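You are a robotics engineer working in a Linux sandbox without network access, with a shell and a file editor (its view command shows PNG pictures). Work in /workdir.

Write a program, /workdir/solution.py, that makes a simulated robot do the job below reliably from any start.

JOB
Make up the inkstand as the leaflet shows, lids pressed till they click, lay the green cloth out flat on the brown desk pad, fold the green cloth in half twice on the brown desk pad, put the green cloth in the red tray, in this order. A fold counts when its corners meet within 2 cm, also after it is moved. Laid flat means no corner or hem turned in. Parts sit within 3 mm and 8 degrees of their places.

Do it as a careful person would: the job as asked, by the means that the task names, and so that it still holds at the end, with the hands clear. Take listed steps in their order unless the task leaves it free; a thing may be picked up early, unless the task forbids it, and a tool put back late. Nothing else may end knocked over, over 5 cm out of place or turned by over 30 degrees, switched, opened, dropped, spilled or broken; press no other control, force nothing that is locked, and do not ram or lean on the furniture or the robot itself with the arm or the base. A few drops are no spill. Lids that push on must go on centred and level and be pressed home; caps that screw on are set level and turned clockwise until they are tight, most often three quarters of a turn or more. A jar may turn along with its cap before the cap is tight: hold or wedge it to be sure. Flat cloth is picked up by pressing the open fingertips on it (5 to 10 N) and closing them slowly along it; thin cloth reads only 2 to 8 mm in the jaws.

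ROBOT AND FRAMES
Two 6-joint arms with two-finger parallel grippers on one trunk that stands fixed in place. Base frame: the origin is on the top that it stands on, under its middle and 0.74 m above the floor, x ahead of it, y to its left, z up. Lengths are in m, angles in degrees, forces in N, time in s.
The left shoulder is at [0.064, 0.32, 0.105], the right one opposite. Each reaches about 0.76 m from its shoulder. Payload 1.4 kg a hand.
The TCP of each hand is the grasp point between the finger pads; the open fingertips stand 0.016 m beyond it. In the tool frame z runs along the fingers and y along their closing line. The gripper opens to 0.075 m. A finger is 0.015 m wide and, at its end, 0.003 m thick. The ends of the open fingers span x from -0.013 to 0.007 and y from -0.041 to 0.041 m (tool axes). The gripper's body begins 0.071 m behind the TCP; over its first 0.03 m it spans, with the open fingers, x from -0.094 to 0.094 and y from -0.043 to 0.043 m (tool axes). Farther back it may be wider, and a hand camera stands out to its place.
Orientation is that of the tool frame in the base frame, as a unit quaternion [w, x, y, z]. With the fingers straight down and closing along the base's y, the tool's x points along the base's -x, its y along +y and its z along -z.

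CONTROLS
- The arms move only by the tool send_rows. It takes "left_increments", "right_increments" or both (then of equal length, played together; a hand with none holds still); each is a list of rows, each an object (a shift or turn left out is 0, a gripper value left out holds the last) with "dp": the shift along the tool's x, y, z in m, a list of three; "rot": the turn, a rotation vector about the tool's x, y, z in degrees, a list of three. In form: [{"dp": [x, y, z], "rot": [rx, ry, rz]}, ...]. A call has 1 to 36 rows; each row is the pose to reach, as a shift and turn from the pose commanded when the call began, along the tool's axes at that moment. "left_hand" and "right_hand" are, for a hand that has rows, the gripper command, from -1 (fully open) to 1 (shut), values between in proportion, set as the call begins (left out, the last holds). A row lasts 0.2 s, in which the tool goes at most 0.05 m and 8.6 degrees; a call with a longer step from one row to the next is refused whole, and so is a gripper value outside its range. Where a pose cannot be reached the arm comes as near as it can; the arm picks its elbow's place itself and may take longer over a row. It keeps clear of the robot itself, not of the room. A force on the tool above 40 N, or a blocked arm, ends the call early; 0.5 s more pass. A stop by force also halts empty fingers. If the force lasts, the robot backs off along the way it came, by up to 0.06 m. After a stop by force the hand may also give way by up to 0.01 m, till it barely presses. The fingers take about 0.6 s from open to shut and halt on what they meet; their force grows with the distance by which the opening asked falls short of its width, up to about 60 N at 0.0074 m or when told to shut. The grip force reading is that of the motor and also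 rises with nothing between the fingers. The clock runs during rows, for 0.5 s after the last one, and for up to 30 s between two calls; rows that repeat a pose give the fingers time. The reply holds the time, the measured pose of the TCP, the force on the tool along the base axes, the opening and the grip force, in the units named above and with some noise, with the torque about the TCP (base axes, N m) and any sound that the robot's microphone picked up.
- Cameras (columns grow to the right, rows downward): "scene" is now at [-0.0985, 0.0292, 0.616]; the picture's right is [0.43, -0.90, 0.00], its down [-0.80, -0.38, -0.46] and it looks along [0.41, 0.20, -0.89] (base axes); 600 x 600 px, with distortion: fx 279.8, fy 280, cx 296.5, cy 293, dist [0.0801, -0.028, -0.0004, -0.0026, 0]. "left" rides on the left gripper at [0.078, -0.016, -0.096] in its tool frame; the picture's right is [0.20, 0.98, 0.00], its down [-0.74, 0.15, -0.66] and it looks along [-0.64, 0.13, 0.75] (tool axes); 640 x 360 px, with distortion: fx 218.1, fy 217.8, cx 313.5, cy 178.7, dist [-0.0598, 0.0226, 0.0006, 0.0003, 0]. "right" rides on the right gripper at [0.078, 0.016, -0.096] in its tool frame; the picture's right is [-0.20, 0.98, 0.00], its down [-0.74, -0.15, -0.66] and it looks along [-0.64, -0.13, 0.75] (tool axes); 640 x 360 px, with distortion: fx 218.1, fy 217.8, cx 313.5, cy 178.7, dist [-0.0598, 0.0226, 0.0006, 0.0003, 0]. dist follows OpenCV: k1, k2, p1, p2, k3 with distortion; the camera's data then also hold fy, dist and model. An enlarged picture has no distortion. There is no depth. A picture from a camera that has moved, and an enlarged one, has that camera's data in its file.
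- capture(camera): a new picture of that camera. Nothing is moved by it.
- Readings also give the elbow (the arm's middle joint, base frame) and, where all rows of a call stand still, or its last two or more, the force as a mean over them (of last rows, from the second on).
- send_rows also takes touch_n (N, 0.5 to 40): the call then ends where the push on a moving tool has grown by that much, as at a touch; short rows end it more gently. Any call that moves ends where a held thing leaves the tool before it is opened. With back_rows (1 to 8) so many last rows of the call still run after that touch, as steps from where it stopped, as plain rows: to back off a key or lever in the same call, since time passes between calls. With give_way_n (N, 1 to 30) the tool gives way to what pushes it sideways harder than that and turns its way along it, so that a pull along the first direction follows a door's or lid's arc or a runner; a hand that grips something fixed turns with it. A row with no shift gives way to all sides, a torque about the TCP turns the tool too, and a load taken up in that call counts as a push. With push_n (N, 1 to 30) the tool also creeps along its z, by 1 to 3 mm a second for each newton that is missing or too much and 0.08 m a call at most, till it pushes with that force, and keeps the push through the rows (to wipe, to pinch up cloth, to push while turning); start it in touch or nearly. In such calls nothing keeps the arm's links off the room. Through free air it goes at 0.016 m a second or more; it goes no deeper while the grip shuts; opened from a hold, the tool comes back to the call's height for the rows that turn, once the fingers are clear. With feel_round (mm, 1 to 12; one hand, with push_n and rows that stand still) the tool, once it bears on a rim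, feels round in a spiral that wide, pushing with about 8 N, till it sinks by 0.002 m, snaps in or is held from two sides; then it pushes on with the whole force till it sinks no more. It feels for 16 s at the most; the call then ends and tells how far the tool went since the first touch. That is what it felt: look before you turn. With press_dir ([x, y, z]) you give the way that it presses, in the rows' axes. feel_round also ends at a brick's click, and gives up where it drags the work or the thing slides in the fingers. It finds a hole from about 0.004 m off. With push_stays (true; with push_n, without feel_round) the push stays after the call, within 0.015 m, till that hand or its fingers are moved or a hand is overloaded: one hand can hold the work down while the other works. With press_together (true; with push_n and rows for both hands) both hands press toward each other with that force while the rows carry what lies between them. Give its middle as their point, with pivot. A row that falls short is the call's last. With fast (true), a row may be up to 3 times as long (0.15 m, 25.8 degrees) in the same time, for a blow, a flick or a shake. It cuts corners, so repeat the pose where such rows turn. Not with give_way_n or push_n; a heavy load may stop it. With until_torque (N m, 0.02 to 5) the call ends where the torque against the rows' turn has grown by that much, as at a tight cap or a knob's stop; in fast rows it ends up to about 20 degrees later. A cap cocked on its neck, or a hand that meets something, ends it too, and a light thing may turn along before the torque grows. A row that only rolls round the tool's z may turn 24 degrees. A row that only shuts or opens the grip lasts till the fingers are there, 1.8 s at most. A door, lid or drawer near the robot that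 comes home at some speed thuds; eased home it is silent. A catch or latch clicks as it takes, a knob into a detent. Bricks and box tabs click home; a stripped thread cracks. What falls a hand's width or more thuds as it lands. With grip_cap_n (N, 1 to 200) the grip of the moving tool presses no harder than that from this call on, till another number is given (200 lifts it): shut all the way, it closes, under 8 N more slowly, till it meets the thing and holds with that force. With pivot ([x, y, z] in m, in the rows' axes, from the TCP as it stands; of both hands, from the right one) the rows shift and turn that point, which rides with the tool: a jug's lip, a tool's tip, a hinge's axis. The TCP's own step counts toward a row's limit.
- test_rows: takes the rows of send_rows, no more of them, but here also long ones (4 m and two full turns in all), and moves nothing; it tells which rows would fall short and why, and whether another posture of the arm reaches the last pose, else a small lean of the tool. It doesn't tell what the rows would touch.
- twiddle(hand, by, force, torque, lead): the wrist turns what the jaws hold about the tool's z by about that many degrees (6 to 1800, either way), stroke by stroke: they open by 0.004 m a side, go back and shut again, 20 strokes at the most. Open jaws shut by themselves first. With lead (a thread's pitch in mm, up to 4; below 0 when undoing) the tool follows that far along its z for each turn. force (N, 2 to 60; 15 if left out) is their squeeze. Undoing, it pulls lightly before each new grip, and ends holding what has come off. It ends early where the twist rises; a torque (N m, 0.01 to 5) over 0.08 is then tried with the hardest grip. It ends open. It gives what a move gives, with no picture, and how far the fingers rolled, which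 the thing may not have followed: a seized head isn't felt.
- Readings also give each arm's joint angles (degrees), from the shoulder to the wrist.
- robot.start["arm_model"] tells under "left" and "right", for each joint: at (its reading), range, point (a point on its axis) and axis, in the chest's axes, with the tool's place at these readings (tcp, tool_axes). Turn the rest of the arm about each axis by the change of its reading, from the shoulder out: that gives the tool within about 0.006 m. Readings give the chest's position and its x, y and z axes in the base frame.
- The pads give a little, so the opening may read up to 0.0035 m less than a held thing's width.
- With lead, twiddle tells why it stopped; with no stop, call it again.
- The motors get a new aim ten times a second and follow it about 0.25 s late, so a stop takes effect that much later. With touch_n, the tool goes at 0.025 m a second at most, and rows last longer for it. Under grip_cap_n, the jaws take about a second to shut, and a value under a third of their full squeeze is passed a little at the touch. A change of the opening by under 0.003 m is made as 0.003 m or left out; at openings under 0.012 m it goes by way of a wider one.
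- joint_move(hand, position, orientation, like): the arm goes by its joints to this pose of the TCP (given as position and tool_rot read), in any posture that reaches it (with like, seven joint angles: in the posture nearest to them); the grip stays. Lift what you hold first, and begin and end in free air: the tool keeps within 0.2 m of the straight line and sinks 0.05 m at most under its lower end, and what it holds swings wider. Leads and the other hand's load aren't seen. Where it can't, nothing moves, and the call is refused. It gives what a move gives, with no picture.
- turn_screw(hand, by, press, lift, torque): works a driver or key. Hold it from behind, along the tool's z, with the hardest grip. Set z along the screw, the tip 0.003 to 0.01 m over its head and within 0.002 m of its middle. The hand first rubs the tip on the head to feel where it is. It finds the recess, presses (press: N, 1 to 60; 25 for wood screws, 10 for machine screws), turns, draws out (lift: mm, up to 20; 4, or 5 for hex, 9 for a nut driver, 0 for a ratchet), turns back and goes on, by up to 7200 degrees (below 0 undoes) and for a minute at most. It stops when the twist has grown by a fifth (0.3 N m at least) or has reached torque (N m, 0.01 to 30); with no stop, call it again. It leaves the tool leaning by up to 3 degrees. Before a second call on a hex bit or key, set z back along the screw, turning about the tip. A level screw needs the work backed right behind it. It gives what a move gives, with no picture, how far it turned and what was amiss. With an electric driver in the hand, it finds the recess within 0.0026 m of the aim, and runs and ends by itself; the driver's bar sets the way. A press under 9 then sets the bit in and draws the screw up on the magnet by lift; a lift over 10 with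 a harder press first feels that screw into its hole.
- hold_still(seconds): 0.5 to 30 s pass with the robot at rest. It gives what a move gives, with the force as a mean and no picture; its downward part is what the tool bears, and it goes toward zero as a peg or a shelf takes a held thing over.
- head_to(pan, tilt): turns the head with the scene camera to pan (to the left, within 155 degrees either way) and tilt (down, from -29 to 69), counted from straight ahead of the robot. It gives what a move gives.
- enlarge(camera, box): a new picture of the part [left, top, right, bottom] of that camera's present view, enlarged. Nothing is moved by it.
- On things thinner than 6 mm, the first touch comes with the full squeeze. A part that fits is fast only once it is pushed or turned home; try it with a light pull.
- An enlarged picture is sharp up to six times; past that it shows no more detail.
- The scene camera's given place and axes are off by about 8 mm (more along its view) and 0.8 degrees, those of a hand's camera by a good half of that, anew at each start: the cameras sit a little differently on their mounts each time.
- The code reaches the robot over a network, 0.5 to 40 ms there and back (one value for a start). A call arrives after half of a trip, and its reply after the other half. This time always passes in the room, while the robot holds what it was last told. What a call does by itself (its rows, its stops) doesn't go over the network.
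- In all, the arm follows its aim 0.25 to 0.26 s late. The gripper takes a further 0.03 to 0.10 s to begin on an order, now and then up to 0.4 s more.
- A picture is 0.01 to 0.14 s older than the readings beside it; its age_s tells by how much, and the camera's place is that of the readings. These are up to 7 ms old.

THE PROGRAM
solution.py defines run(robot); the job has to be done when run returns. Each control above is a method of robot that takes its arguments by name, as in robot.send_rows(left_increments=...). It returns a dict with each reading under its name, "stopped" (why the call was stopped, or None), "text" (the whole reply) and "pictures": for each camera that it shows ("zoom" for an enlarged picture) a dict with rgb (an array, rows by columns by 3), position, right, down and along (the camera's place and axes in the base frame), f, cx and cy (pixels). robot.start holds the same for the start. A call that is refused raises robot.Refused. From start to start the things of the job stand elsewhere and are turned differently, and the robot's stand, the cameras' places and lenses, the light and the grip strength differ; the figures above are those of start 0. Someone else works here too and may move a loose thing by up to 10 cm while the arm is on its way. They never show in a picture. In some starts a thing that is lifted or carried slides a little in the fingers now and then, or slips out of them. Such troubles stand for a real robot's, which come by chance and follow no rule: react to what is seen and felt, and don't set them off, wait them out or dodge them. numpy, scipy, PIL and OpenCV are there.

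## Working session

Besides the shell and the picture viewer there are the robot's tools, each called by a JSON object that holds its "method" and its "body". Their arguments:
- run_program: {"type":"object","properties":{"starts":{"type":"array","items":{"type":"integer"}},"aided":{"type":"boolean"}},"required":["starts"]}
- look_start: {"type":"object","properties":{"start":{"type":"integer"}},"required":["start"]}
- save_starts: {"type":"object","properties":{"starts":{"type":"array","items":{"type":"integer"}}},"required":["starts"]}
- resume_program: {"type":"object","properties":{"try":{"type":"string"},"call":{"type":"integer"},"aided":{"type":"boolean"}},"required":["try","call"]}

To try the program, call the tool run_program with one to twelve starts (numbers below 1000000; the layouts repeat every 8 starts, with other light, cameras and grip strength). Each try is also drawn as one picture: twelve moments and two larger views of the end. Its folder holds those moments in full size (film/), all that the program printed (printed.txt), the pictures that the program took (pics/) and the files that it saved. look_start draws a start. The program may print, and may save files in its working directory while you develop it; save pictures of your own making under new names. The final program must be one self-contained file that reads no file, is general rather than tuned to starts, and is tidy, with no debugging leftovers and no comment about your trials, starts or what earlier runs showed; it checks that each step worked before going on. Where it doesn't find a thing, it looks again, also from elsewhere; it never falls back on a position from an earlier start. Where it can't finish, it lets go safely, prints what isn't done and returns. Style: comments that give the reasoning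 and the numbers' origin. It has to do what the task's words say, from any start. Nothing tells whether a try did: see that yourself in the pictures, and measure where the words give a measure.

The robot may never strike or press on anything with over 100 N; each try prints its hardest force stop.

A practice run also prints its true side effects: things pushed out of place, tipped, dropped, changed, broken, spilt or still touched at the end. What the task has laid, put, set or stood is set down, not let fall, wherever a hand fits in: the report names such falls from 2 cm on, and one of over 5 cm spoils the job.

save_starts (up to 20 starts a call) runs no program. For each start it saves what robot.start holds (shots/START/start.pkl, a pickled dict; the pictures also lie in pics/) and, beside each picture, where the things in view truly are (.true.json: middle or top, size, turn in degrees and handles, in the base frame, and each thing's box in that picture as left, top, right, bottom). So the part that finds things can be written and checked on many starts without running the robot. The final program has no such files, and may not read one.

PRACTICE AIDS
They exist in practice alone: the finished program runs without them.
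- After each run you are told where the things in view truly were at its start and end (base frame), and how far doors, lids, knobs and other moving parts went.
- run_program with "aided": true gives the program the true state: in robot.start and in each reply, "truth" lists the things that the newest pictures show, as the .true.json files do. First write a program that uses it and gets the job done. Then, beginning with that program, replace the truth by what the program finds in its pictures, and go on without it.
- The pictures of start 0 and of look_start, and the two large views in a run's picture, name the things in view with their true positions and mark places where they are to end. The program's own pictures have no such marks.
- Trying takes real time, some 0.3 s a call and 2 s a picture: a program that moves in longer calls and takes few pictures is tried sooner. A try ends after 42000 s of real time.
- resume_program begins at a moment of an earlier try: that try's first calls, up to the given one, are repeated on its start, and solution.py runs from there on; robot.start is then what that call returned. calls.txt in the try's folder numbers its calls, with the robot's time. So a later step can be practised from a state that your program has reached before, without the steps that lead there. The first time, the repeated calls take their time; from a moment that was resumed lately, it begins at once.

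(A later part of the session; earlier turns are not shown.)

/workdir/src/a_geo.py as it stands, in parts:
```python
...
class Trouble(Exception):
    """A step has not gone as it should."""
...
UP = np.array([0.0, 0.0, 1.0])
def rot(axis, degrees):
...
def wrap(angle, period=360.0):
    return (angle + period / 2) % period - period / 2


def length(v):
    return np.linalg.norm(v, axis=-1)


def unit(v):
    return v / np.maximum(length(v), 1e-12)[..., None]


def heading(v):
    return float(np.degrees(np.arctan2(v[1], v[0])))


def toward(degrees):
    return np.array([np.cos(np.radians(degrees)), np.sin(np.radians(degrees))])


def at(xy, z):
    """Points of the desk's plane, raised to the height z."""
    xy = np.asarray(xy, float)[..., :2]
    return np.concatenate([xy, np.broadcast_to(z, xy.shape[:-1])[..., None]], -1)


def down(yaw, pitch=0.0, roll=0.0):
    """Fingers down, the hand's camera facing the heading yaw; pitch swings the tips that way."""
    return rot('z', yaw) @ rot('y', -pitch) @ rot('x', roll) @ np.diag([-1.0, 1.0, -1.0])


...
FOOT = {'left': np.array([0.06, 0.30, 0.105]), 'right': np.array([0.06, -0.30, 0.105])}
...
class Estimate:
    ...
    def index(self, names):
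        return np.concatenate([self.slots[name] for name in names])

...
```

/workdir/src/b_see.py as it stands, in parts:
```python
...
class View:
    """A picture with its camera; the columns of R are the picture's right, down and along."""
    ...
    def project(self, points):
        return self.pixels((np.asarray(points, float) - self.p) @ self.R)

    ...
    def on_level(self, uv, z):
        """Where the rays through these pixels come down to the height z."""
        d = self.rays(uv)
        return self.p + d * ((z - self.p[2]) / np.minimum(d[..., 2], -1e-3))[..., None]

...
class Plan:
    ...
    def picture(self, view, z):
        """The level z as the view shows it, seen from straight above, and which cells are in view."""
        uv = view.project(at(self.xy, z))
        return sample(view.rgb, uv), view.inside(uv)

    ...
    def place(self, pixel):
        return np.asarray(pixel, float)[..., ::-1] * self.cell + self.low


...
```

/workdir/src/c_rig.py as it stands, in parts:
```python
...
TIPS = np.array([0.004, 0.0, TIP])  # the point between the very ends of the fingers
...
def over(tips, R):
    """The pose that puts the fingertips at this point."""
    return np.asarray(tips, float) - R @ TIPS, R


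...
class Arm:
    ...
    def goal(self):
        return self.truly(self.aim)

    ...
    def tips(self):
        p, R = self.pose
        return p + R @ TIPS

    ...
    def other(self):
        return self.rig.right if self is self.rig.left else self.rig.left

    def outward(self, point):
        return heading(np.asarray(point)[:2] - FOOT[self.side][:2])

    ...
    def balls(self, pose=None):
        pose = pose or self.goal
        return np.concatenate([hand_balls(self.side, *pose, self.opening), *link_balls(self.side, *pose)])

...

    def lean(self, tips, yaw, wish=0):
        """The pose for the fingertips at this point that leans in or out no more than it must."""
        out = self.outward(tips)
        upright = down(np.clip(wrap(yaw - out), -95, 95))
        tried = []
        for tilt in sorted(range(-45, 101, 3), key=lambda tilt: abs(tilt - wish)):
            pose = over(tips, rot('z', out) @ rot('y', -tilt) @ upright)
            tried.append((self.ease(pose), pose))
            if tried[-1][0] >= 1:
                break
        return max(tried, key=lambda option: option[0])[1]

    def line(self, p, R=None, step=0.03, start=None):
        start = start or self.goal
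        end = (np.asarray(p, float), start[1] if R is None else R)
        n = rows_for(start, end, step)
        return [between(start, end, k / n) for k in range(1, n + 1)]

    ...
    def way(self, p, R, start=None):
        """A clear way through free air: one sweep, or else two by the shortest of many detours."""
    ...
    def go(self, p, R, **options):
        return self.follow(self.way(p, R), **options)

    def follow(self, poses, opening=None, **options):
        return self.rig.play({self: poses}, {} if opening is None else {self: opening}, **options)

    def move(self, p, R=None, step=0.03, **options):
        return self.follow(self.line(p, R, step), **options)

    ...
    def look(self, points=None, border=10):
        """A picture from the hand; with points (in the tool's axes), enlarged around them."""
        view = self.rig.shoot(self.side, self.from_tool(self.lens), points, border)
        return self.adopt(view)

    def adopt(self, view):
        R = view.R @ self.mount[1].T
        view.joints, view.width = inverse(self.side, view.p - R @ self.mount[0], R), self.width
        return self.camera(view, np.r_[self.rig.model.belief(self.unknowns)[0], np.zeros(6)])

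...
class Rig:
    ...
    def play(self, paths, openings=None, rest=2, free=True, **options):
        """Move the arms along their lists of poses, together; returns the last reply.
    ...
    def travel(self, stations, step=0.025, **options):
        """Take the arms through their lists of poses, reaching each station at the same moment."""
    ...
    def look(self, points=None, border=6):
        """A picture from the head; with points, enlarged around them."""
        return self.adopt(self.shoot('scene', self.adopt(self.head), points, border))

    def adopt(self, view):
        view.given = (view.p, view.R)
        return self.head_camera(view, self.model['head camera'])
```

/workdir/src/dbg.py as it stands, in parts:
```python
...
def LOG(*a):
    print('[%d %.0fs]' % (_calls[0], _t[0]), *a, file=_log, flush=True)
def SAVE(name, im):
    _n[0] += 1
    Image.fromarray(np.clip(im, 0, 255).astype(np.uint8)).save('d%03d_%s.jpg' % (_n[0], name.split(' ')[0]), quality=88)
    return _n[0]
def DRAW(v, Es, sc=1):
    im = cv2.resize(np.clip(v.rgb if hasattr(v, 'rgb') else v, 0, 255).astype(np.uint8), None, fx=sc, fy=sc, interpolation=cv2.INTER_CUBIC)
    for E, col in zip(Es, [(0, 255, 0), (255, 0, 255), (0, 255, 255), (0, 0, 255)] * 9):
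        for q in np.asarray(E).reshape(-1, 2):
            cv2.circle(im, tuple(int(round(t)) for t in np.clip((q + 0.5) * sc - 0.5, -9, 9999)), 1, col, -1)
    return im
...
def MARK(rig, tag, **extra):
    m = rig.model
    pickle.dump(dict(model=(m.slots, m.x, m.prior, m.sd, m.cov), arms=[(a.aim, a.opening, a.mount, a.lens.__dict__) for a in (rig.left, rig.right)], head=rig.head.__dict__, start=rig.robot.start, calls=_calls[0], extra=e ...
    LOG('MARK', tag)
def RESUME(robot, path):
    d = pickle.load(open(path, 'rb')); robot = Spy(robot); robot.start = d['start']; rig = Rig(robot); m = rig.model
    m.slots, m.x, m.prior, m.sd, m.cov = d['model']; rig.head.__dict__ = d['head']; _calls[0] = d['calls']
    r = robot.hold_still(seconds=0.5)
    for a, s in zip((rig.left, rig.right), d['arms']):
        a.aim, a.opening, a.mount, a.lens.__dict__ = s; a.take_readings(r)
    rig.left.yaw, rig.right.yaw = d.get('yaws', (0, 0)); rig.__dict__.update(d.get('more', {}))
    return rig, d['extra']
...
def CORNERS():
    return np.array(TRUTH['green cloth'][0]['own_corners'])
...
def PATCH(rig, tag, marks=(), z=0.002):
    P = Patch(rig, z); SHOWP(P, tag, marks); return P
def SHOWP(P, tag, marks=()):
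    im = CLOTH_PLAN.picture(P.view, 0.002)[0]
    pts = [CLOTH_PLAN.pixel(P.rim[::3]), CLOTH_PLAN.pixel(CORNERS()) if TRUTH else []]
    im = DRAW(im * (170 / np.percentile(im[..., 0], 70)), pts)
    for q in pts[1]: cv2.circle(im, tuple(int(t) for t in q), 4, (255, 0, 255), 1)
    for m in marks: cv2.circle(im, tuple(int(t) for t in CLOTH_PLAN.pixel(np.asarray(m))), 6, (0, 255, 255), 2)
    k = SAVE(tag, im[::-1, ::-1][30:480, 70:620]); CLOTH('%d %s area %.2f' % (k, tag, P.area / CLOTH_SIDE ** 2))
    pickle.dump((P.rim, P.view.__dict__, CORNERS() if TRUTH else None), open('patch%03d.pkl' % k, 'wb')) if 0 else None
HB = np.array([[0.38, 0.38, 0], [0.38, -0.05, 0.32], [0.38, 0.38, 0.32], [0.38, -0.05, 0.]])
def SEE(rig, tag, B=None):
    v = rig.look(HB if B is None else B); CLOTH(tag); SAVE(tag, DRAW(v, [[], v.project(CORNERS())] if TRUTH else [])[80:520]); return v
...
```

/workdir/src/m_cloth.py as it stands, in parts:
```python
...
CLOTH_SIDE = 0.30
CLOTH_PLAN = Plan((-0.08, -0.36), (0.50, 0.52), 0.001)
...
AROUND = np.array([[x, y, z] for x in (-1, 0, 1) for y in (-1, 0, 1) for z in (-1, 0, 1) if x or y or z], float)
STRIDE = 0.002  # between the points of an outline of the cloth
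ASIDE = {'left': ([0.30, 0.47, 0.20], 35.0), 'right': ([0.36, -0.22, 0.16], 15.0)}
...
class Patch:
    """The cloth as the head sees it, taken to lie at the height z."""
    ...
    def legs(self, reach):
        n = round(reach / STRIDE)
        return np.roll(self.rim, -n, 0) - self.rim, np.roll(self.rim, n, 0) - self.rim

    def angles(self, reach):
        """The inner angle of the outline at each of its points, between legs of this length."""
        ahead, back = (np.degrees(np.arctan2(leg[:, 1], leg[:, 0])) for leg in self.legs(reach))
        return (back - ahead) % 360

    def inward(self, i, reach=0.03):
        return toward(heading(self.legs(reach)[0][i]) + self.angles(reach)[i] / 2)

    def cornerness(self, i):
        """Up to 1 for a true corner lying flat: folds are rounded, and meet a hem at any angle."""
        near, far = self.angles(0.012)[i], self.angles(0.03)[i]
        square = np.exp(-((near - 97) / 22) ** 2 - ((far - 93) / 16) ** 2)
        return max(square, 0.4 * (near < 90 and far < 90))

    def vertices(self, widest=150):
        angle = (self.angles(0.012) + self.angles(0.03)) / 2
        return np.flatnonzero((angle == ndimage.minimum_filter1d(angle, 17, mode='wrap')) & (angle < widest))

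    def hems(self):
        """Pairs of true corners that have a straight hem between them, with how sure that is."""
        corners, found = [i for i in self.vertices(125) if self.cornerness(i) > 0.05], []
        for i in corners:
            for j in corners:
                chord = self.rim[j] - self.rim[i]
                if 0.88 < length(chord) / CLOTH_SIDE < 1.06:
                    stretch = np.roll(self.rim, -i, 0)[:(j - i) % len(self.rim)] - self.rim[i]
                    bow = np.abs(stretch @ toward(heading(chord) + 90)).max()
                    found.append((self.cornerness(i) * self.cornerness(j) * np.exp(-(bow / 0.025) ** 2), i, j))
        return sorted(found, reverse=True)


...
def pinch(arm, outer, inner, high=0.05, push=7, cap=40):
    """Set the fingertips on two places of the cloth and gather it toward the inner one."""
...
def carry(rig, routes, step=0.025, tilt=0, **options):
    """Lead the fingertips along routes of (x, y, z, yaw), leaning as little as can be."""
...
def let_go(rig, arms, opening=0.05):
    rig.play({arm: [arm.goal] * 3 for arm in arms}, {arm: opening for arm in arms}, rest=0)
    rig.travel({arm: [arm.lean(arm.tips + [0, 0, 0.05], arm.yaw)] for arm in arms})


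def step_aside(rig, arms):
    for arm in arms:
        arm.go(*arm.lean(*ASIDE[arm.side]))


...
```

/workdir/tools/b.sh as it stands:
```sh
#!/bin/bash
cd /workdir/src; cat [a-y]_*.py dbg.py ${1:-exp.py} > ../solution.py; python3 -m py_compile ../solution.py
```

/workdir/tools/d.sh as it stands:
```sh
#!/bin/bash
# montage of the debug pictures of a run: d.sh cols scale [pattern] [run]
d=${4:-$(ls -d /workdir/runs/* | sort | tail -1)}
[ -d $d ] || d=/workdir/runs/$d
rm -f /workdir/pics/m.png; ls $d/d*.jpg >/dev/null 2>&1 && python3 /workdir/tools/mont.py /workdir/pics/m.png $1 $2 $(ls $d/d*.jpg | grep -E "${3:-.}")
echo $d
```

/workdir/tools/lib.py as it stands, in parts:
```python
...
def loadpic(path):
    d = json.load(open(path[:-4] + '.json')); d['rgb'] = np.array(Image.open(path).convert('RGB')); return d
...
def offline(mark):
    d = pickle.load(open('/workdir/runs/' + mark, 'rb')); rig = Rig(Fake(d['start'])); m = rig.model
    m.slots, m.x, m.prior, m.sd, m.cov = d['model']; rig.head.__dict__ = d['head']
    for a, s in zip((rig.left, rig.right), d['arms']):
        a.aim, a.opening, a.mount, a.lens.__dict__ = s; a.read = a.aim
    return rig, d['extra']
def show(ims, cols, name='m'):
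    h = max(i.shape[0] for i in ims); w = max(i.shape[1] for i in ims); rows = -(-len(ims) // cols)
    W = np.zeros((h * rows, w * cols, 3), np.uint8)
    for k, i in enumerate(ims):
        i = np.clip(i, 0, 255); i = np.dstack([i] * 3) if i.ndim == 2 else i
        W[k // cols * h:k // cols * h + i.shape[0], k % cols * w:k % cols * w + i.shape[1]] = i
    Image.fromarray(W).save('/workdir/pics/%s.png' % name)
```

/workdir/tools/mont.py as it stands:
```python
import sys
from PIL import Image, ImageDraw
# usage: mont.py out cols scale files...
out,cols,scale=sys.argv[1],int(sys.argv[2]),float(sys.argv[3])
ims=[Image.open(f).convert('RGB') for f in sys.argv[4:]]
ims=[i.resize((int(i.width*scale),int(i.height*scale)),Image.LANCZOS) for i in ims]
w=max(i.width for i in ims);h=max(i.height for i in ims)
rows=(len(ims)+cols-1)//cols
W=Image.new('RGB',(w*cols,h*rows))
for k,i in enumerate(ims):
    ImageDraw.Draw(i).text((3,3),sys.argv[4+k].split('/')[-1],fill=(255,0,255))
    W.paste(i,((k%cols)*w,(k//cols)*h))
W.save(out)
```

View /workdir/pics/m.png

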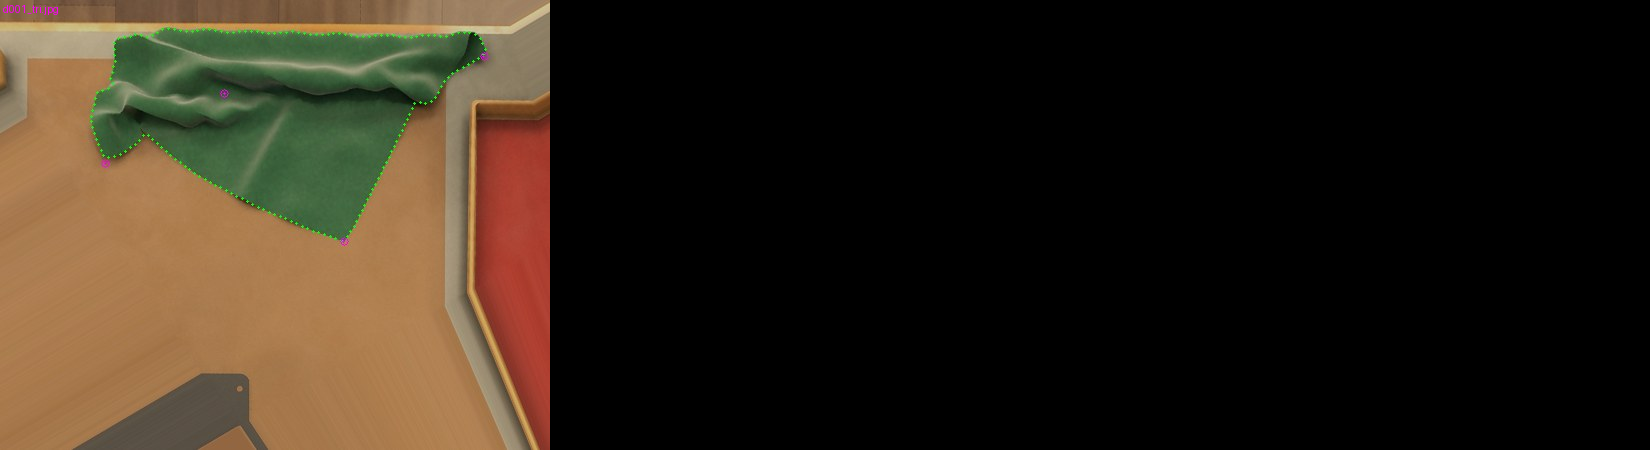

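```bash
cd /workdir && cat > src/exp.py <<'EOF'
def main(robot):
    rig, e = RESUME(robot, '/workdir/runs/031_start0/mark_tri.pkl'); L, R = rig.left, rig.right
    P = Patch(rig); V = P.vertices()
    idx = {arm: V[np.argmin(length(P.rim[V] - CORNERS()[k, :2]))] for arm, k in ((R, 3), (L, 2))}
    for arm in (R, L):
        i = idx[arm]; legs = [unit(l[i]) for l in P.legs(0.04)]; o = P.rim[idx[arm.other]] - P.rim[i]
        along, side = sorted(legs, key=lambda l: -l @ o); LOG(P.rim[i], P.cornerness(i), along, side)
        outer = P.rim[i] + 0.006 * along + 0.008 * side
        pinch(arm, outer, outer + 0.05 * along)
    def both(way, **o):
        carry(rig, {arm: [[*(np.array([x, y]) + k * s / 2 * toward(h + 90)), z, h] for x, y, z, s, h in way] for arm, k in ((L, 1), (R, -1))}, **o)
    both([(0.30, 0.19, 0.16, 0.17, 0), (0.38, 0.165, 0.33, 0.17, 0)])
    for s in (0.18, 0.20):
        both([(0.38, 0.165, 0.33, s, 0)]); LOG(s, L.force, R.force, L.width, R.width); SEE(rig, 'hang', HB + [0, 0, 0.05])
    MARK(rig, 'hang')
    both([(x, 0.165, z, 0.195, 0) for x, z in [(0.43, 0.31), (0.41, 0.24), (0.28, 0.12), (0.20, 0.05), (0.17, 0.012)]])
    MARK(rig, 'laid')
    SAVE('L', L.look().rgb[::-1, ::-1] * 1.3); SAVE('R', R.look().rgb[::-1, ::-1] * 1.3)
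    let_go(rig, [L, R]); step_aside(rig, [R, L])
    PATCH(rig, 'flat'); MARK(rig, 'flat')
EOF
tools/b.sh
```

```text
(no output)
```

{"method": "resume_program", "body": {"try": "031_start0", "call": 103, "aided": true}}

```text
start 0: the program ran to its end; ended at 177 s after 12 calls; force stops 0; side effects: signing cloth is still touched; picture: runs/032_start0/film.png
truly, at the start (base frame, m): inkstand base middle [0.11, 0.538, 0.015], turned 94.0 degrees; inkwell middle [0.278, 0.631, 0.027], turned 97.0 degrees; pen socket middle [0.375, 0.525, 0.022], turned 92.0 degrees; desk pen middle [0.355, 0.474, 0.066], turned 92.0 degrees; inkwell middle [0.35, 0.634, 0.027], turned 88.0 degrees; pen socket middle [0.259, 0.522, 0.022], turned 92.0 degrees; desk pen middle [0.283, 0.471, 0.066], turned 92.0 degrees; sand shaker middle [0.317, 0.524, 0.028], turned 92.0 degrees; inkwell lid middle [0.351, 0.574, 0.015], turned 92.0 degrees; inkwell lid middle [0.279, 0.571, 0.015], turned 92.0 degrees; green cloth middle [0.185, 0.217, 0.025], its own corners [[0.276, 0.157, 0.006], [0.256, 0.236, 0.001], [0.128, 0.3, 0.001], [0.152, 0.144, 0.001]], 18% lying open; brown desk pad top [0.2, 0.215, 0.0], turned 90.0 degrees; red tray inside top [0.235, -0.137, 0.005], turned 90.0 degrees; inkstand leaflet middle [-0.139, 0.569, 0.133], turned 78.0 degrees; red tray middle [0.235, -0.137, 0.011], turned 90.0 degrees; inkstand parts tray middle [0.316, 0.558, 0.019], turned 92.0 degrees
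truly, at the end (base frame, m): inkstand base middle [0.11, 0.538, 0.015], turned 94.0 degrees; inkwell middle [0.278, 0.631, 0.027], turned 97.0 degrees; desk pen middle [0.355, 0.474, 0.066], turned 92.0 degrees; green cloth middle [0.371, 0.175, 0.01], its own corners [[0.413, -0.033, 0.009], [0.374, 0.224, 0.001], [0.332, 0.337, 0.01], [0.259, 0.149, 0.029]], 46% lying open; brown desk pad top [0.2, 0.215, 0.0], turned 90.0 degrees; red tray inside top [0.235, -0.137, 0.005], turned 90.0 degrees; inkstand parts tray middle [0.316, 0.558, 0.019], turned 92.0 degrees; red tray middle [0.235, -0.137, 0.011], turned 90.0 degrees
```

```bash
cd /workdir && d=$(tools/d.sh 3 0.7) && cut -c1-220 $d/log.txt
```

```text
[106 158s] [0.2284 0.106 ] 0.41073445395439573 [0.3278 0.9448] [ 0.8568 -0.5156]
[110 167s] pinch right [0.2454 0.1312] score 0.95 yaw -19 pitch 0 z 2.2 width 0.002 0.002
[110 167s] [0.3121 0.3442] 0.7421277362055637 [ 0.4472 -0.8944] [0.9365 0.3507]
[114 175s] pinch left [0.3335 0.3193] score 0.97 yaw 27 pitch -10 z 2.8 width 0.0 0.0
[115 176s]    >> send_rows ['stopped in row 3 (left hand): the held thing left the tool; the commanded pose is now the measured one']
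[115 176s] FAILED Trouble('stopped in row 3 (left hand): the held thing left the tool; the commanded pose is now the measured one') [('main', 1096), ('both', 1095), ('carry', 964), ('travel', 709), ('play', 699)]
```

View /workdir/pics/m.png

```text
The path /workdir/pics/m.png does not exist. Please provide a valid path.
```

```bash
cd /workdir && ls runs/018_start5/pics | tail -n +18 | head -8; cat > /tmp/t.py <<'EOF'
exec(open('/workdir/tools/lib.py').read())
rig,e=offline('018_start5/mark_cal.pkl')
fs=[f for f in sorted(glob.glob('/workdir/runs/018_start5/pics/*zoom.png')) if int(os.path.basename(f)[:3])==48]
v=rig.adopt(View(loadpic(fs[0])))
C=np.array([[0.276, 0.157, 0.006], [0.256, 0.236, 0.001], [0.128, 0.3, 0.001], [0.152, 0.144, 0.001]])
g=[at(np.array([0.260,0.166])+s*0.02*toward(145),z) for s in (-1,1) for z in np.arange(0,0.03,0.003)]
show([DRAW(v.rgb*1.5,[v.project(g),v.project(C)]), DRAW(CLOTH_PLAN.picture(v,0.006)[0][170:400,460:700][::-1,::-1]*1.5,[],2)],2)
EOF
python3 /tmp/t.py
```

```text
015_right.png
017_right.json
017_right.png
019_right.json
019_right.png
022_right.json
022_right.png
024_right.jsonTraceback (most recent call last):
  File "/tmp/t.py", line 4, in <module>
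    v=rig.adopt(View(loadpic(fs[0])))
                             ~~^^^
IndexError: list index out of range
```

View /workdir/pics/m.png

```text
The path /workdir/pics/m.png does not exist. Please provide a valid path.
```

```bash
cd /workdir && ls runs/018_start5/pics | grep zoom.png | head -9 | tr '\n' ' '; sed -i 's/==48\]/>=46][:1]/' /tmp/t.py; python3 /tmp/t.py
```

```text
004_zoom.png 009_zoom.png 011_zoom.png 037_zoom.png 039_zoom.png 058_zoom.png 067_zoom.png 079_zoom.png 092_zoom.png 
```

View /workdir/pics/m.png

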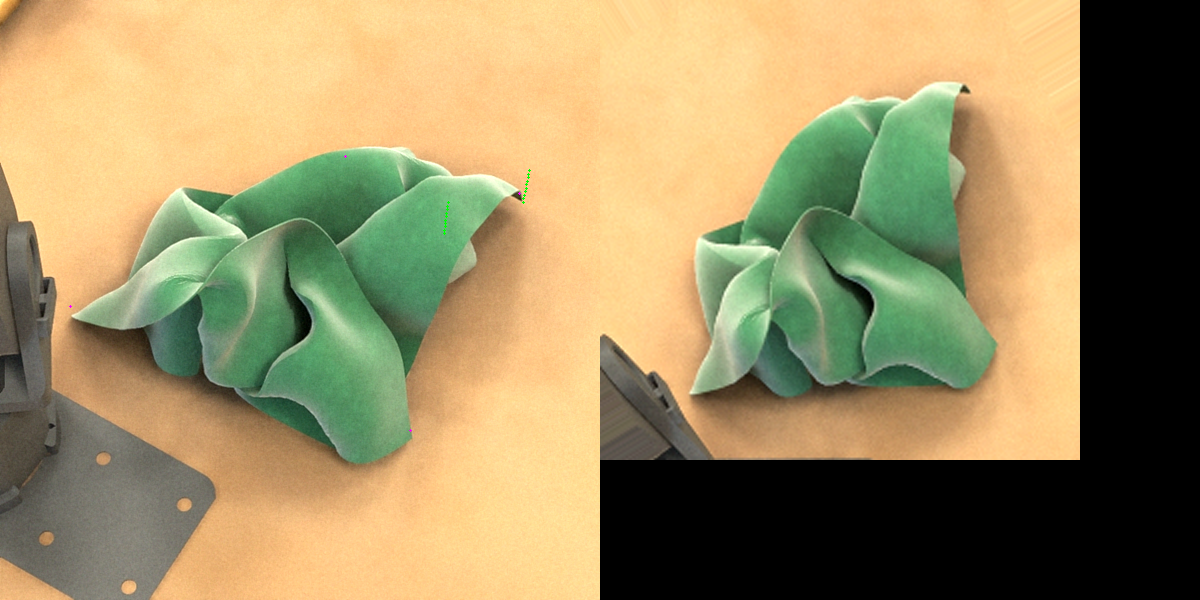

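```bash
cd /workdir && python3 - <<'EOF'
p='src/c_rig.py'; s=open(p).read()
i=s.index('    def lean('); j=s.index('    def line(')
s=s[:i]+'''    def lean(self, tips, yaw, pitch=0):
        """The pose for the fingertips at this point that leans in or out no more than it must."""
        out = self.outward(tips)
        wanted = down(np.clip(wrap(yaw - out), -105, 105), pitch)
        tried = []
        for tilt in sorted(range(-60, 101, 3), key=abs):
            pose = over(tips, rot('z', out) @ rot('y', -tilt) @ wanted)
            tried.append((self.ease(pose), pose))
            if tried[-1][0] >= 1:
                break
        return max(tried, key=lambda option: option[0])[1]

'''+s[j:]
open(p,'w').write(s)
p='src/m_cloth.py'; s=open(p).read()
i=s.index('    def hems(self)')
s=s[:i]+'''    def within(self, point, depth):
        """The nearest place that lies this far inside the outline."""
        inside = CLOTH_PLAN.xy[ndimage.distance_transform_edt(self.mask) * CLOTH_PLAN.cell >= depth]
        return inside[length(inside - point).argmin()]

    def along_hem(self, i, way, depth=0.009):
        """Places for two fingertips just inside the outline, from its point i on (way: 1 or -1)."""
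        outer = self.within(self.rim[i % len(self.rim)], depth)
        ahead = np.roll(self.rim, -i, 0)[::way]
        inner = self.within(ahead[np.argmax(length(ahead - outer) > GATHER)], depth)
        return outer, outer + GATHER * unit(inner - outer)

    def hems(self):
        """Pairs of true corners with a hem running from the first to the second, the surest first."""
        corners = self.vertices(130)
        return sorted(((self.cornerness(i) * self.cornerness(j), i, j) for i in corners for j in corners
                       if 0.7 < length(self.rim[j] - self.rim[i]) / CLOTH_SIDE < 1.07
                       and 0.82 < (j - i) % len(self.rim) * STRIDE / CLOTH_SIDE < 1.2), reverse=True)

    def quadrangle(self):
        """The four corners of the outline: near left, near right, far right, far left."""
        box = cv2.boxPoints(cv2.minAreaRect(self.rim.astype(np.float32)))
        out = unit(unit(box - np.roll(box, 1, 0)) + unit(box - np.roll(box, -1, 0)))
        corners = self.rim[(self.rim @ out.T).argmax(0)]
        return corners[np.argsort([(heading(v) - 90) % 360 for v in out])]


def pinch_pose(arm, outer, inner, others=()):
    """How to stand with the fingertips on two places: a score up to 1, and the hand's yaw and pitch."""
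    best, out, opening = (-np.inf, 0, 0), arm.outward(inner), length(outer - inner)
    square = heading(outer - inner) + 90
    for yaw in out + wrap(square + np.arange(0, 360, 7.5) - out):
        for pitch in range(-35, 56, 5):
            cost = (wrap(yaw - square, 180) / 40) ** 2 + (pitch / 70) ** 2 + ((yaw - out) / 400) ** 2
            if abs(yaw - out) <= 105 and 1 - cost > best[0]:
                poses = [over(tips, down(yaw, pitch)) for tips in (at(inner, -0.004), at((outer + inner) / 2, 0.04))]
                ease = min(1.0, *(arm.ease(pose, others, opening) for pose in poses))
                best = max(best, (1 - 4 * (1 - ease) - cost, yaw, pitch))
    return best


def press(arm, poses, opening=None, force=7):
    return arm.follow(poses, opening, rest=0, push_n=force, press_dir=(arm.aim[1].T @ -UP).tolist(), grip_cap_n=40)


def pinch(arm, outer, inner, meet=1.0, high=0.04, others=None):
    """Set the fingertips on two places of the cloth and gather it; meet 1 keeps the inner one still."""
    score, arm.yaw, arm.pitch = pinch_pose(arm, outer, inner, arm.other.balls() if others is None else others)
    if score < -1:
        raise Trouble('the %s hand cannot get at the cloth' % arm.side)
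    R, spot, arm.opening = down(arm.yaw, arm.pitch), (outer + inner) / 2, length(outer - inner) - 0.003
    path = arm.way(*arm.lean(at(spot, high), arm.yaw, arm.pitch))
    path += arm.line(*over(at(spot, 0.035), R), start=path[-1])
    arm.follow(path + arm.line(*over(at(spot, 0.006), R), 0.015, path[-1]), arm.opening)
    press(arm, [arm.goal] * 5)
    a = arm.tips
    arm.inner = np.sign(R[:2, 1] @ (inner - outer))
    p, R = arm.goal
    slide = meet * arm.inner * R[:, 1] * arm.opening / 2
    try:
        press(arm, [(p + slide * min(k / 3, 1), R) for k in range(1, 7)], 0.0)
        if arm.width > EMPTY:
            arm.move(arm.goal[0] + 0.012 * UP + 0.4 * slide)
    except Trouble:
        pass
    LOG('pinch', arm.side, spot, 'score %.2f yaw %.0f pitch %.0f z %.1f' % (score, arm.yaw, arm.pitch, a[2] * 1000), 'width', arm.width)
    if arm.width > EMPTY:
        return True
    let_go(arm.rig, [arm])
    return False


def carry(rig, routes, step=0.025, **options):
    """Lead the fingertips along routes of (x, y, z, yaw), leaning as little as can be."""
    routes = {arm: np.array([[*(arm.goal[0] + arm.goal[1] @ TIPS), arm.yaw], *route], float) for arm, route in routes.items()}
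    counts = np.max([np.ceil(length(np.diff(route[:, :3], axis=0)) / 0.05 + 1e-6) for route in routes.values()], 0)
    stations = {}
    for arm, route in routes.items():
        fine = np.concatenate([np.linspace(a, b, int(n) + 1)[1:] for a, b, n in zip(route, route[1:], counts)])
        stations[arm], arm.yaw = [arm.lean(point[:3], point[3], arm.pitch) for point in fine], route[-1, 3]
        if min(arm.ease(q) for q in stations[arm]) < 0.6: LOG('carry', arm.side, 'tilt', [int(np.degrees(np.arccos(-q[1][2, 2]))) for q in stations[arm]], 'ease %.2f' % min(arm.ease(q) for q in stations[arm]))
    return rig.travel(stations, step, free=False, **options)


def carry_between(rig, way, yaws, **options):
    """Lead both hands through stations of (x, y, z, span, turn): their middle, distance and turn from y."""
    return carry(rig, {arm: [[*(np.array([x, y]) + k * span / 2 * toward(turned + 90)), z, yaw + turned]
                             for x, y, z, span, turned in way]
                       for arm, k, yaw in zip((rig.left, rig.right), (1, -1), yaws)}, **options)


def tauten(rig, place, yaws, least, most):
    """Lift the cloth and draw the hands apart until it pulls; returns the span at which it is just taut."""
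    L, R = rig.left, rig.right
    middle, turned = (L.tips + R.tips) / 2, wrap(heading(L.tips - R.tips) - 90)
    carry_between(rig, [(*(middle[:2] + place[:2]) / 2, 0.7 * place[2], least, turned / 2), (*place, least, 0)], yaws)
    pulls = [(R.force[1] - L.force[1]) / 2]
    for span in np.linspace(least, most, 2 + int(abs(most - least) / 0.015))[1:]:
        carry_between(rig, [(*place, span, 0)], yaws)
        pulls.append((R.force[1] - L.force[1]) / 2)
        if pulls[-1] > 4.5:
            span -= pulls[-1] / 300
            break
    LOG('tauten %.3f %.3f -> %.3f' % (least, most, span), np.array(pulls))
    return span


def let_go(rig, arms, opening=0.04):
    rig.play({arm: [arm.goal] * 3 for arm in arms}, {arm: opening for arm in arms}, rest=0)
    rig.travel({arm: [arm.lean(arm.tips + [0, 0, 0.05], arm.yaw, arm.pitch)] for arm in arms})


def step_aside(rig, arms):
    for arm in arms:
        if length(arm.tips - ASIDE[arm.side][0]) > 0.01:
            arm.go(*arm.lean(*ASIDE[arm.side]))


def pinch_corner(arm, patch, i, way, others=None):
    """Pinch a hem at its corner; after a miss, look again and reach further in."""
    for depth in (0.009, 0.013, 0.018):
        if pinch(arm, *patch.along_hem(i, way, depth), others=others):
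            return depth + GATHER
        step_aside(arm.rig, [arm])
        last, patch = patch.rim[i], PATCH(arm.rig, 'again')
        i = max(patch.vertices(), key=lambda k: patch.cornerness(k) - length(patch.rim[k] - last) / 0.04)
    raise Trouble('the corner cannot be pinched')


def open_up(rig, patch):
    L, R = rig.left, rig.right
    i = max(patch.vertices(), key=lambda i: patch.cornerness(i) - max(0, length(patch.rim[i] - FOOT['right'][:2]) - 0.54) / 0.04)
    if patch.area > 0.3 * CLOTH_SIDE ** 2:
        pinch_corner(R, patch, i, max((1, -1), key=lambda way: pinch_pose(R, *patch.along_hem(i, way))))
    else:
        tip = patch.view.on_level(patch.view.project(at(patch.rim[i], 0.002)), 0.008)[:2]
        if not pinch(R, tip + 0.001 * patch.inward(i), tip + 0.042 * patch.inward(i), 0.0, 0.10):
            raise Trouble('the corner cannot be pinched')
    route = [[0.28, 0.18, 0.25], [0.31, 0.20, 0.43], [0.30, 0.09, 0.37], [0.30, -0.05, 0.22], [0.30, -0.15, 0.09]]
    carry(rig, {R: [[*point, R.outward(point)] for point in route]}, 0.03)
    for _ in range(3):
        patch = Patch(rig)
        far = length(at(patch.rim, 0) - R.tips)
        tip = max(patch.vertices(), key=lambda i: far[i] + 0.05 * patch.cornerness(i))
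        grips = [patch.along_hem(tip + way * round(0.055 / STRIDE), way, 0.012) for way in (1, -1)]
        grip = max(grips, key=lambda grip: pinch_pose(L, *grip, R.balls())[0] + 5 * length(grip[1] - R.tips[:2]))
        SHOWP(patch, 'kite', grip)
        if pinch(L, *grip, high=0.06):
            break
        step_aside(rig, [L])
    else:
        raise Trouble('the hem cannot be pinched')
    yaws = (-45, 55)
    span = tauten(rig, np.array([0.30, 0.15, 0.28]), yaws, min(length(L.tips - R.tips), 0.31), 0.33)
    SEE(rig, 'tri', HB - [0.08, 0, 0])
    carry_between(rig, [(0.23, 0.14, 0.26, span, -8), (0.25, 0.14, 0.21, span, -5), (0.33, 0.16, 0.10, span, 5), (0.36, 0.17, 0.025, span, 10)], yaws)
    let_go(rig, [L, R])


def near_hem(rig, patch):
    for sure, i, j in patch.hems():
        if sure > 0.02 and abs(wrap(heading(patch.rim[i] - patch.rim[j]) - 90)) < 70:
            if min(pinch_pose(rig.left, *patch.along_hem(i, 1))[0], pinch_pose(rig.right, *patch.along_hem(j, -1))[0]) > -0.5:
                return i, j


def spread_fingers(arm):
    """Undo a pinch: open the fingers while they press, the inner one staying where it is."""
    press(arm, [arm.goal] * 5, force=4)
    p, R = arm.goal
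    press(arm, [(p - arm.inner * R[:, 1] * GATHER / 2 * min(k / 3, 1), R) for k in range(1, 6)], GATHER, 4)
    arm.move(*arm.lean(arm.tips + 0.04 * UP, arm.yaw, arm.pitch))


def lay_out(rig, patch, i, j):
    L, R = rig.left, rig.right
    span = CLOTH_SIDE - pinch_corner(R, patch, j, -1) - pinch_corner(L, patch, i, 1)
    L.pitch = R.pitch = 0
    span = tauten(rig, np.array([0.38, 0.165, 0.33]), (0, 0), span - 0.005, span + 0.015)
    SEE(rig, 'hang', HB + [0, 0, 0.05]); MARK(rig, 'hang%d' % _calls[0])
    carry_between(rig, [(x, 0.165, z, span, 0) for x, z in [(0.42, 0.32), (0.40, 0.27), (0.28, 0.13), (0.19, 0.05), (0.15, 0.010)]], (0, 0))
    for arm in (L, R):
        spread_fingers(arm)


def put_down(rig):
    for arm in (rig.left, rig.right):
        if arm.opening == 0 and arm.width <= EMPTY:
            arm.grip(0.04)
    holding = [arm for arm in (rig.left, rig.right) if arm.opening == 0]
    step_aside(rig, [arm for arm in (rig.right, rig.left) if arm not in holding])
    if holding:
        shift = np.array([0.28, 0.15]) - np.mean([arm.tips[:2] for arm in holding], 0)
        try:
            carry(rig, {arm: [[*(arm.tips[:2] + shift), z, arm.yaw] for z in (arm.tips[2], 0.05)] for arm in holding})
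        except Trouble:
            pass
        let_go(rig, holding)


def spread_out(rig, rounds=4):
    for _ in range(rounds):
        step_aside(rig, [rig.right, rig.left])
        patch = PATCH(rig, 'free')
        LOG([(patch.rim[i].round(3).tolist(), int(patch.angles(0.012)[i]), int(patch.angles(0.03)[i]), round(patch.cornerness(i), 2), round(length(CORNERS()[:, :2] - patch.rim[i]).min(), 3)) for i in patch.vertices(125)])
        MARK(rig, 'free%d' % _calls[0])
        if patch.area > 0.93 * CLOTH_SIDE ** 2:
            return patch
        if _ == rounds - 1: return
        try:
            hem = near_hem(rig, patch)
            if hem:
                lay_out(rig, patch, *hem)
            else:
                open_up(rig, patch)
        except Trouble as trouble:
            LOG('TROUBLE', trouble)
            put_down(rig)
'''
s=s.replace("STRIDE = 0.002 ","GATHER = 0.05\nEMPTY = 0.0005\nSTRIDE = 0.002 ")
open(p,'w').write(s)
EOF
cat > src/exp.py <<'EOF'
def main(robot):
    rig, e = RESUME(robot, '/workdir/runs/031_start0/mark_tri.pkl'); L, R = rig.left, rig.right
    spread_out(rig, 2)
EOF
sed -i "s/yaws=\[getattr(a, 'yaw', 0) for a in (rig.left, rig.right)\]/state=[{k: getattr(a, k) for k in ('yaw', 'pitch', 'inner') if hasattr(a, k)} for a in (rig.left, rig.right)]/; s/    rig.left.yaw, rig.right.yaw = d.get('yaws', (0, 0)); /    for a, s in zip((rig.left, rig.right), d.get('state', ())): a.__dict__.update(s)\n    /" src/dbg.py
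tools/b.sh
```

```text
(no output)
```

{"method": "resume_program", "body": {"try": "031_start0", "call": 103, "aided": true}}

```text
start 0: the program ran to its end; ended at 203 s after 26 calls; force stops 0; side effects: none; picture: runs/033_start0/film.png
truly, at the start (base frame, m): inkstand base middle [0.11, 0.538, 0.015], turned 94.0 degrees; inkwell middle [0.278, 0.631, 0.027], turned 97.0 degrees; pen socket middle [0.375, 0.525, 0.022], turned 92.0 degrees; desk pen middle [0.355, 0.474, 0.066], turned 92.0 degrees; inkwell middle [0.35, 0.634, 0.027], turned 88.0 degrees; pen socket middle [0.259, 0.522, 0.022], turned 92.0 degrees; desk pen middle [0.283, 0.471, 0.066], turned 92.0 degrees; sand shaker middle [0.317, 0.524, 0.028], turned 92.0 degrees; inkwell lid middle [0.351, 0.574, 0.015], turned 92.0 degrees; inkwell lid middle [0.279, 0.571, 0.015], turned 92.0 degrees; green cloth middle [0.185, 0.217, 0.025], its own corners [[0.276, 0.157, 0.006], [0.256, 0.236, 0.001], [0.128, 0.3, 0.001], [0.152, 0.144, 0.001]], 18% lying open; brown desk pad top [0.2, 0.215, 0.0], turned 90.0 degrees; red tray inside top [0.235, -0.137, 0.005], turned 90.0 degrees; inkstand leaflet middle [-0.139, 0.569, 0.133], turned 78.0 degrees; red tray middle [0.235, -0.137, 0.011], turned 90.0 degrees; inkstand parts tray middle [0.316, 0.558, 0.019], turned 92.0 degrees
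truly, at the end (base frame, m): inkstand base middle [0.11, 0.538, 0.015], turned 94.0 degrees; inkwell middle [0.278, 0.631, 0.027], turned 97.0 degrees; pen socket middle [0.375, 0.525, 0.022], turned 92.0 degrees; desk pen middle [0.355, 0.474, 0.066], turned 92.0 degrees; inkwell middle [0.35, 0.634, 0.027], turned 88.0 degrees; pen socket middle [0.259, 0.522, 0.022], turned 92.0 degrees; desk pen middle [0.283, 0.471, 0.066], turned 92.0 degrees; sand shaker middle [0.317, 0.524, 0.028], turned 92.0 degrees; inkwell lid middle [0.351, 0.574, 0.015], turned 92.0 degrees; inkwell lid middle [0.279, 0.571, 0.015], turned 92.0 degrees; green cloth middle [0.274, 0.172, 0.004], its own corners [[0.39, 0.031, 0.001], [0.392, 0.331, 0.009], [0.125, 0.29, 0.001], [0.153, 0.021, 0.001]], 82% lying open; brown desk pad top [0.2, 0.215, 0.0], turned 90.0 degrees; red tray inside top [0.235, -0.137, 0.005], turned 90.0 degrees; inkstand parts tray middle [0.316, 0.558, 0.019], turned 92.0 degrees; red tray middle [0.235, -0.137, 0.011], turned 90.0 degrees
```

```bash
cd /workdir && d=$(tools/d.sh 3 0.8) && cut -c1-320 $d/log.txt
```

```text
[106 158s] CLOTH 1 free area 0.57 [[0.413, -0.034, 0.008], [0.376, 0.225, 0.001], [0.306, 0.344, 0.007], [0.228, 0.106, 0.001]] 0.5 0.032 {}
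[106 158s] [([0.228, 0.106], 109, 103, 0.47, 0.0), ([0.418, -0.036], 115, 80, 0.27, 0.005), ([0.43, 0.332], 118, 103, 0.26, 0.12), ([0.313, 0.344], 111, 92, 0.66, 0.007)]
[106 158s] MARK free106
[110 167s] pinch right [0.2477 0.1314] score 0.95 yaw -20 pitch 0 z 2.7 width 0.002
[114 175s] pinch left [0.3245 0.3152] score 1.00 yaw 8 pitch 0 z 0.1 width 0.0016
[117 181s] tauten 0.177 0.197 -> 0.197 [-1.5   1.3   1.55]
[118 181s] CLOTH hang [[0.4, 0.051, 0.087], [0.429, 0.329, 0.154], [0.382, 0.27, 0.315], [0.374, 0.087, 0.315]] 0.13 0.379 {}
[118 181s] MARK hang118
[129 202s] CLOTH 3 free area 0.91 [[0.39, 0.031, 0.001], [0.392, 0.331, 0.009], [0.125, 0.29, 0.001], [0.153, 0.021, 0.001]] 0.82 0.022 {}
[129 202s] [([0.419, 0.035], 105, 99, 0.74, 0.029), ([0.398, 0.332], 106, 97, 0.77, 0.006), ([0.129, 0.289], 87, 70, 0.4, 0.004)]
[129 202s] MARK free129
```

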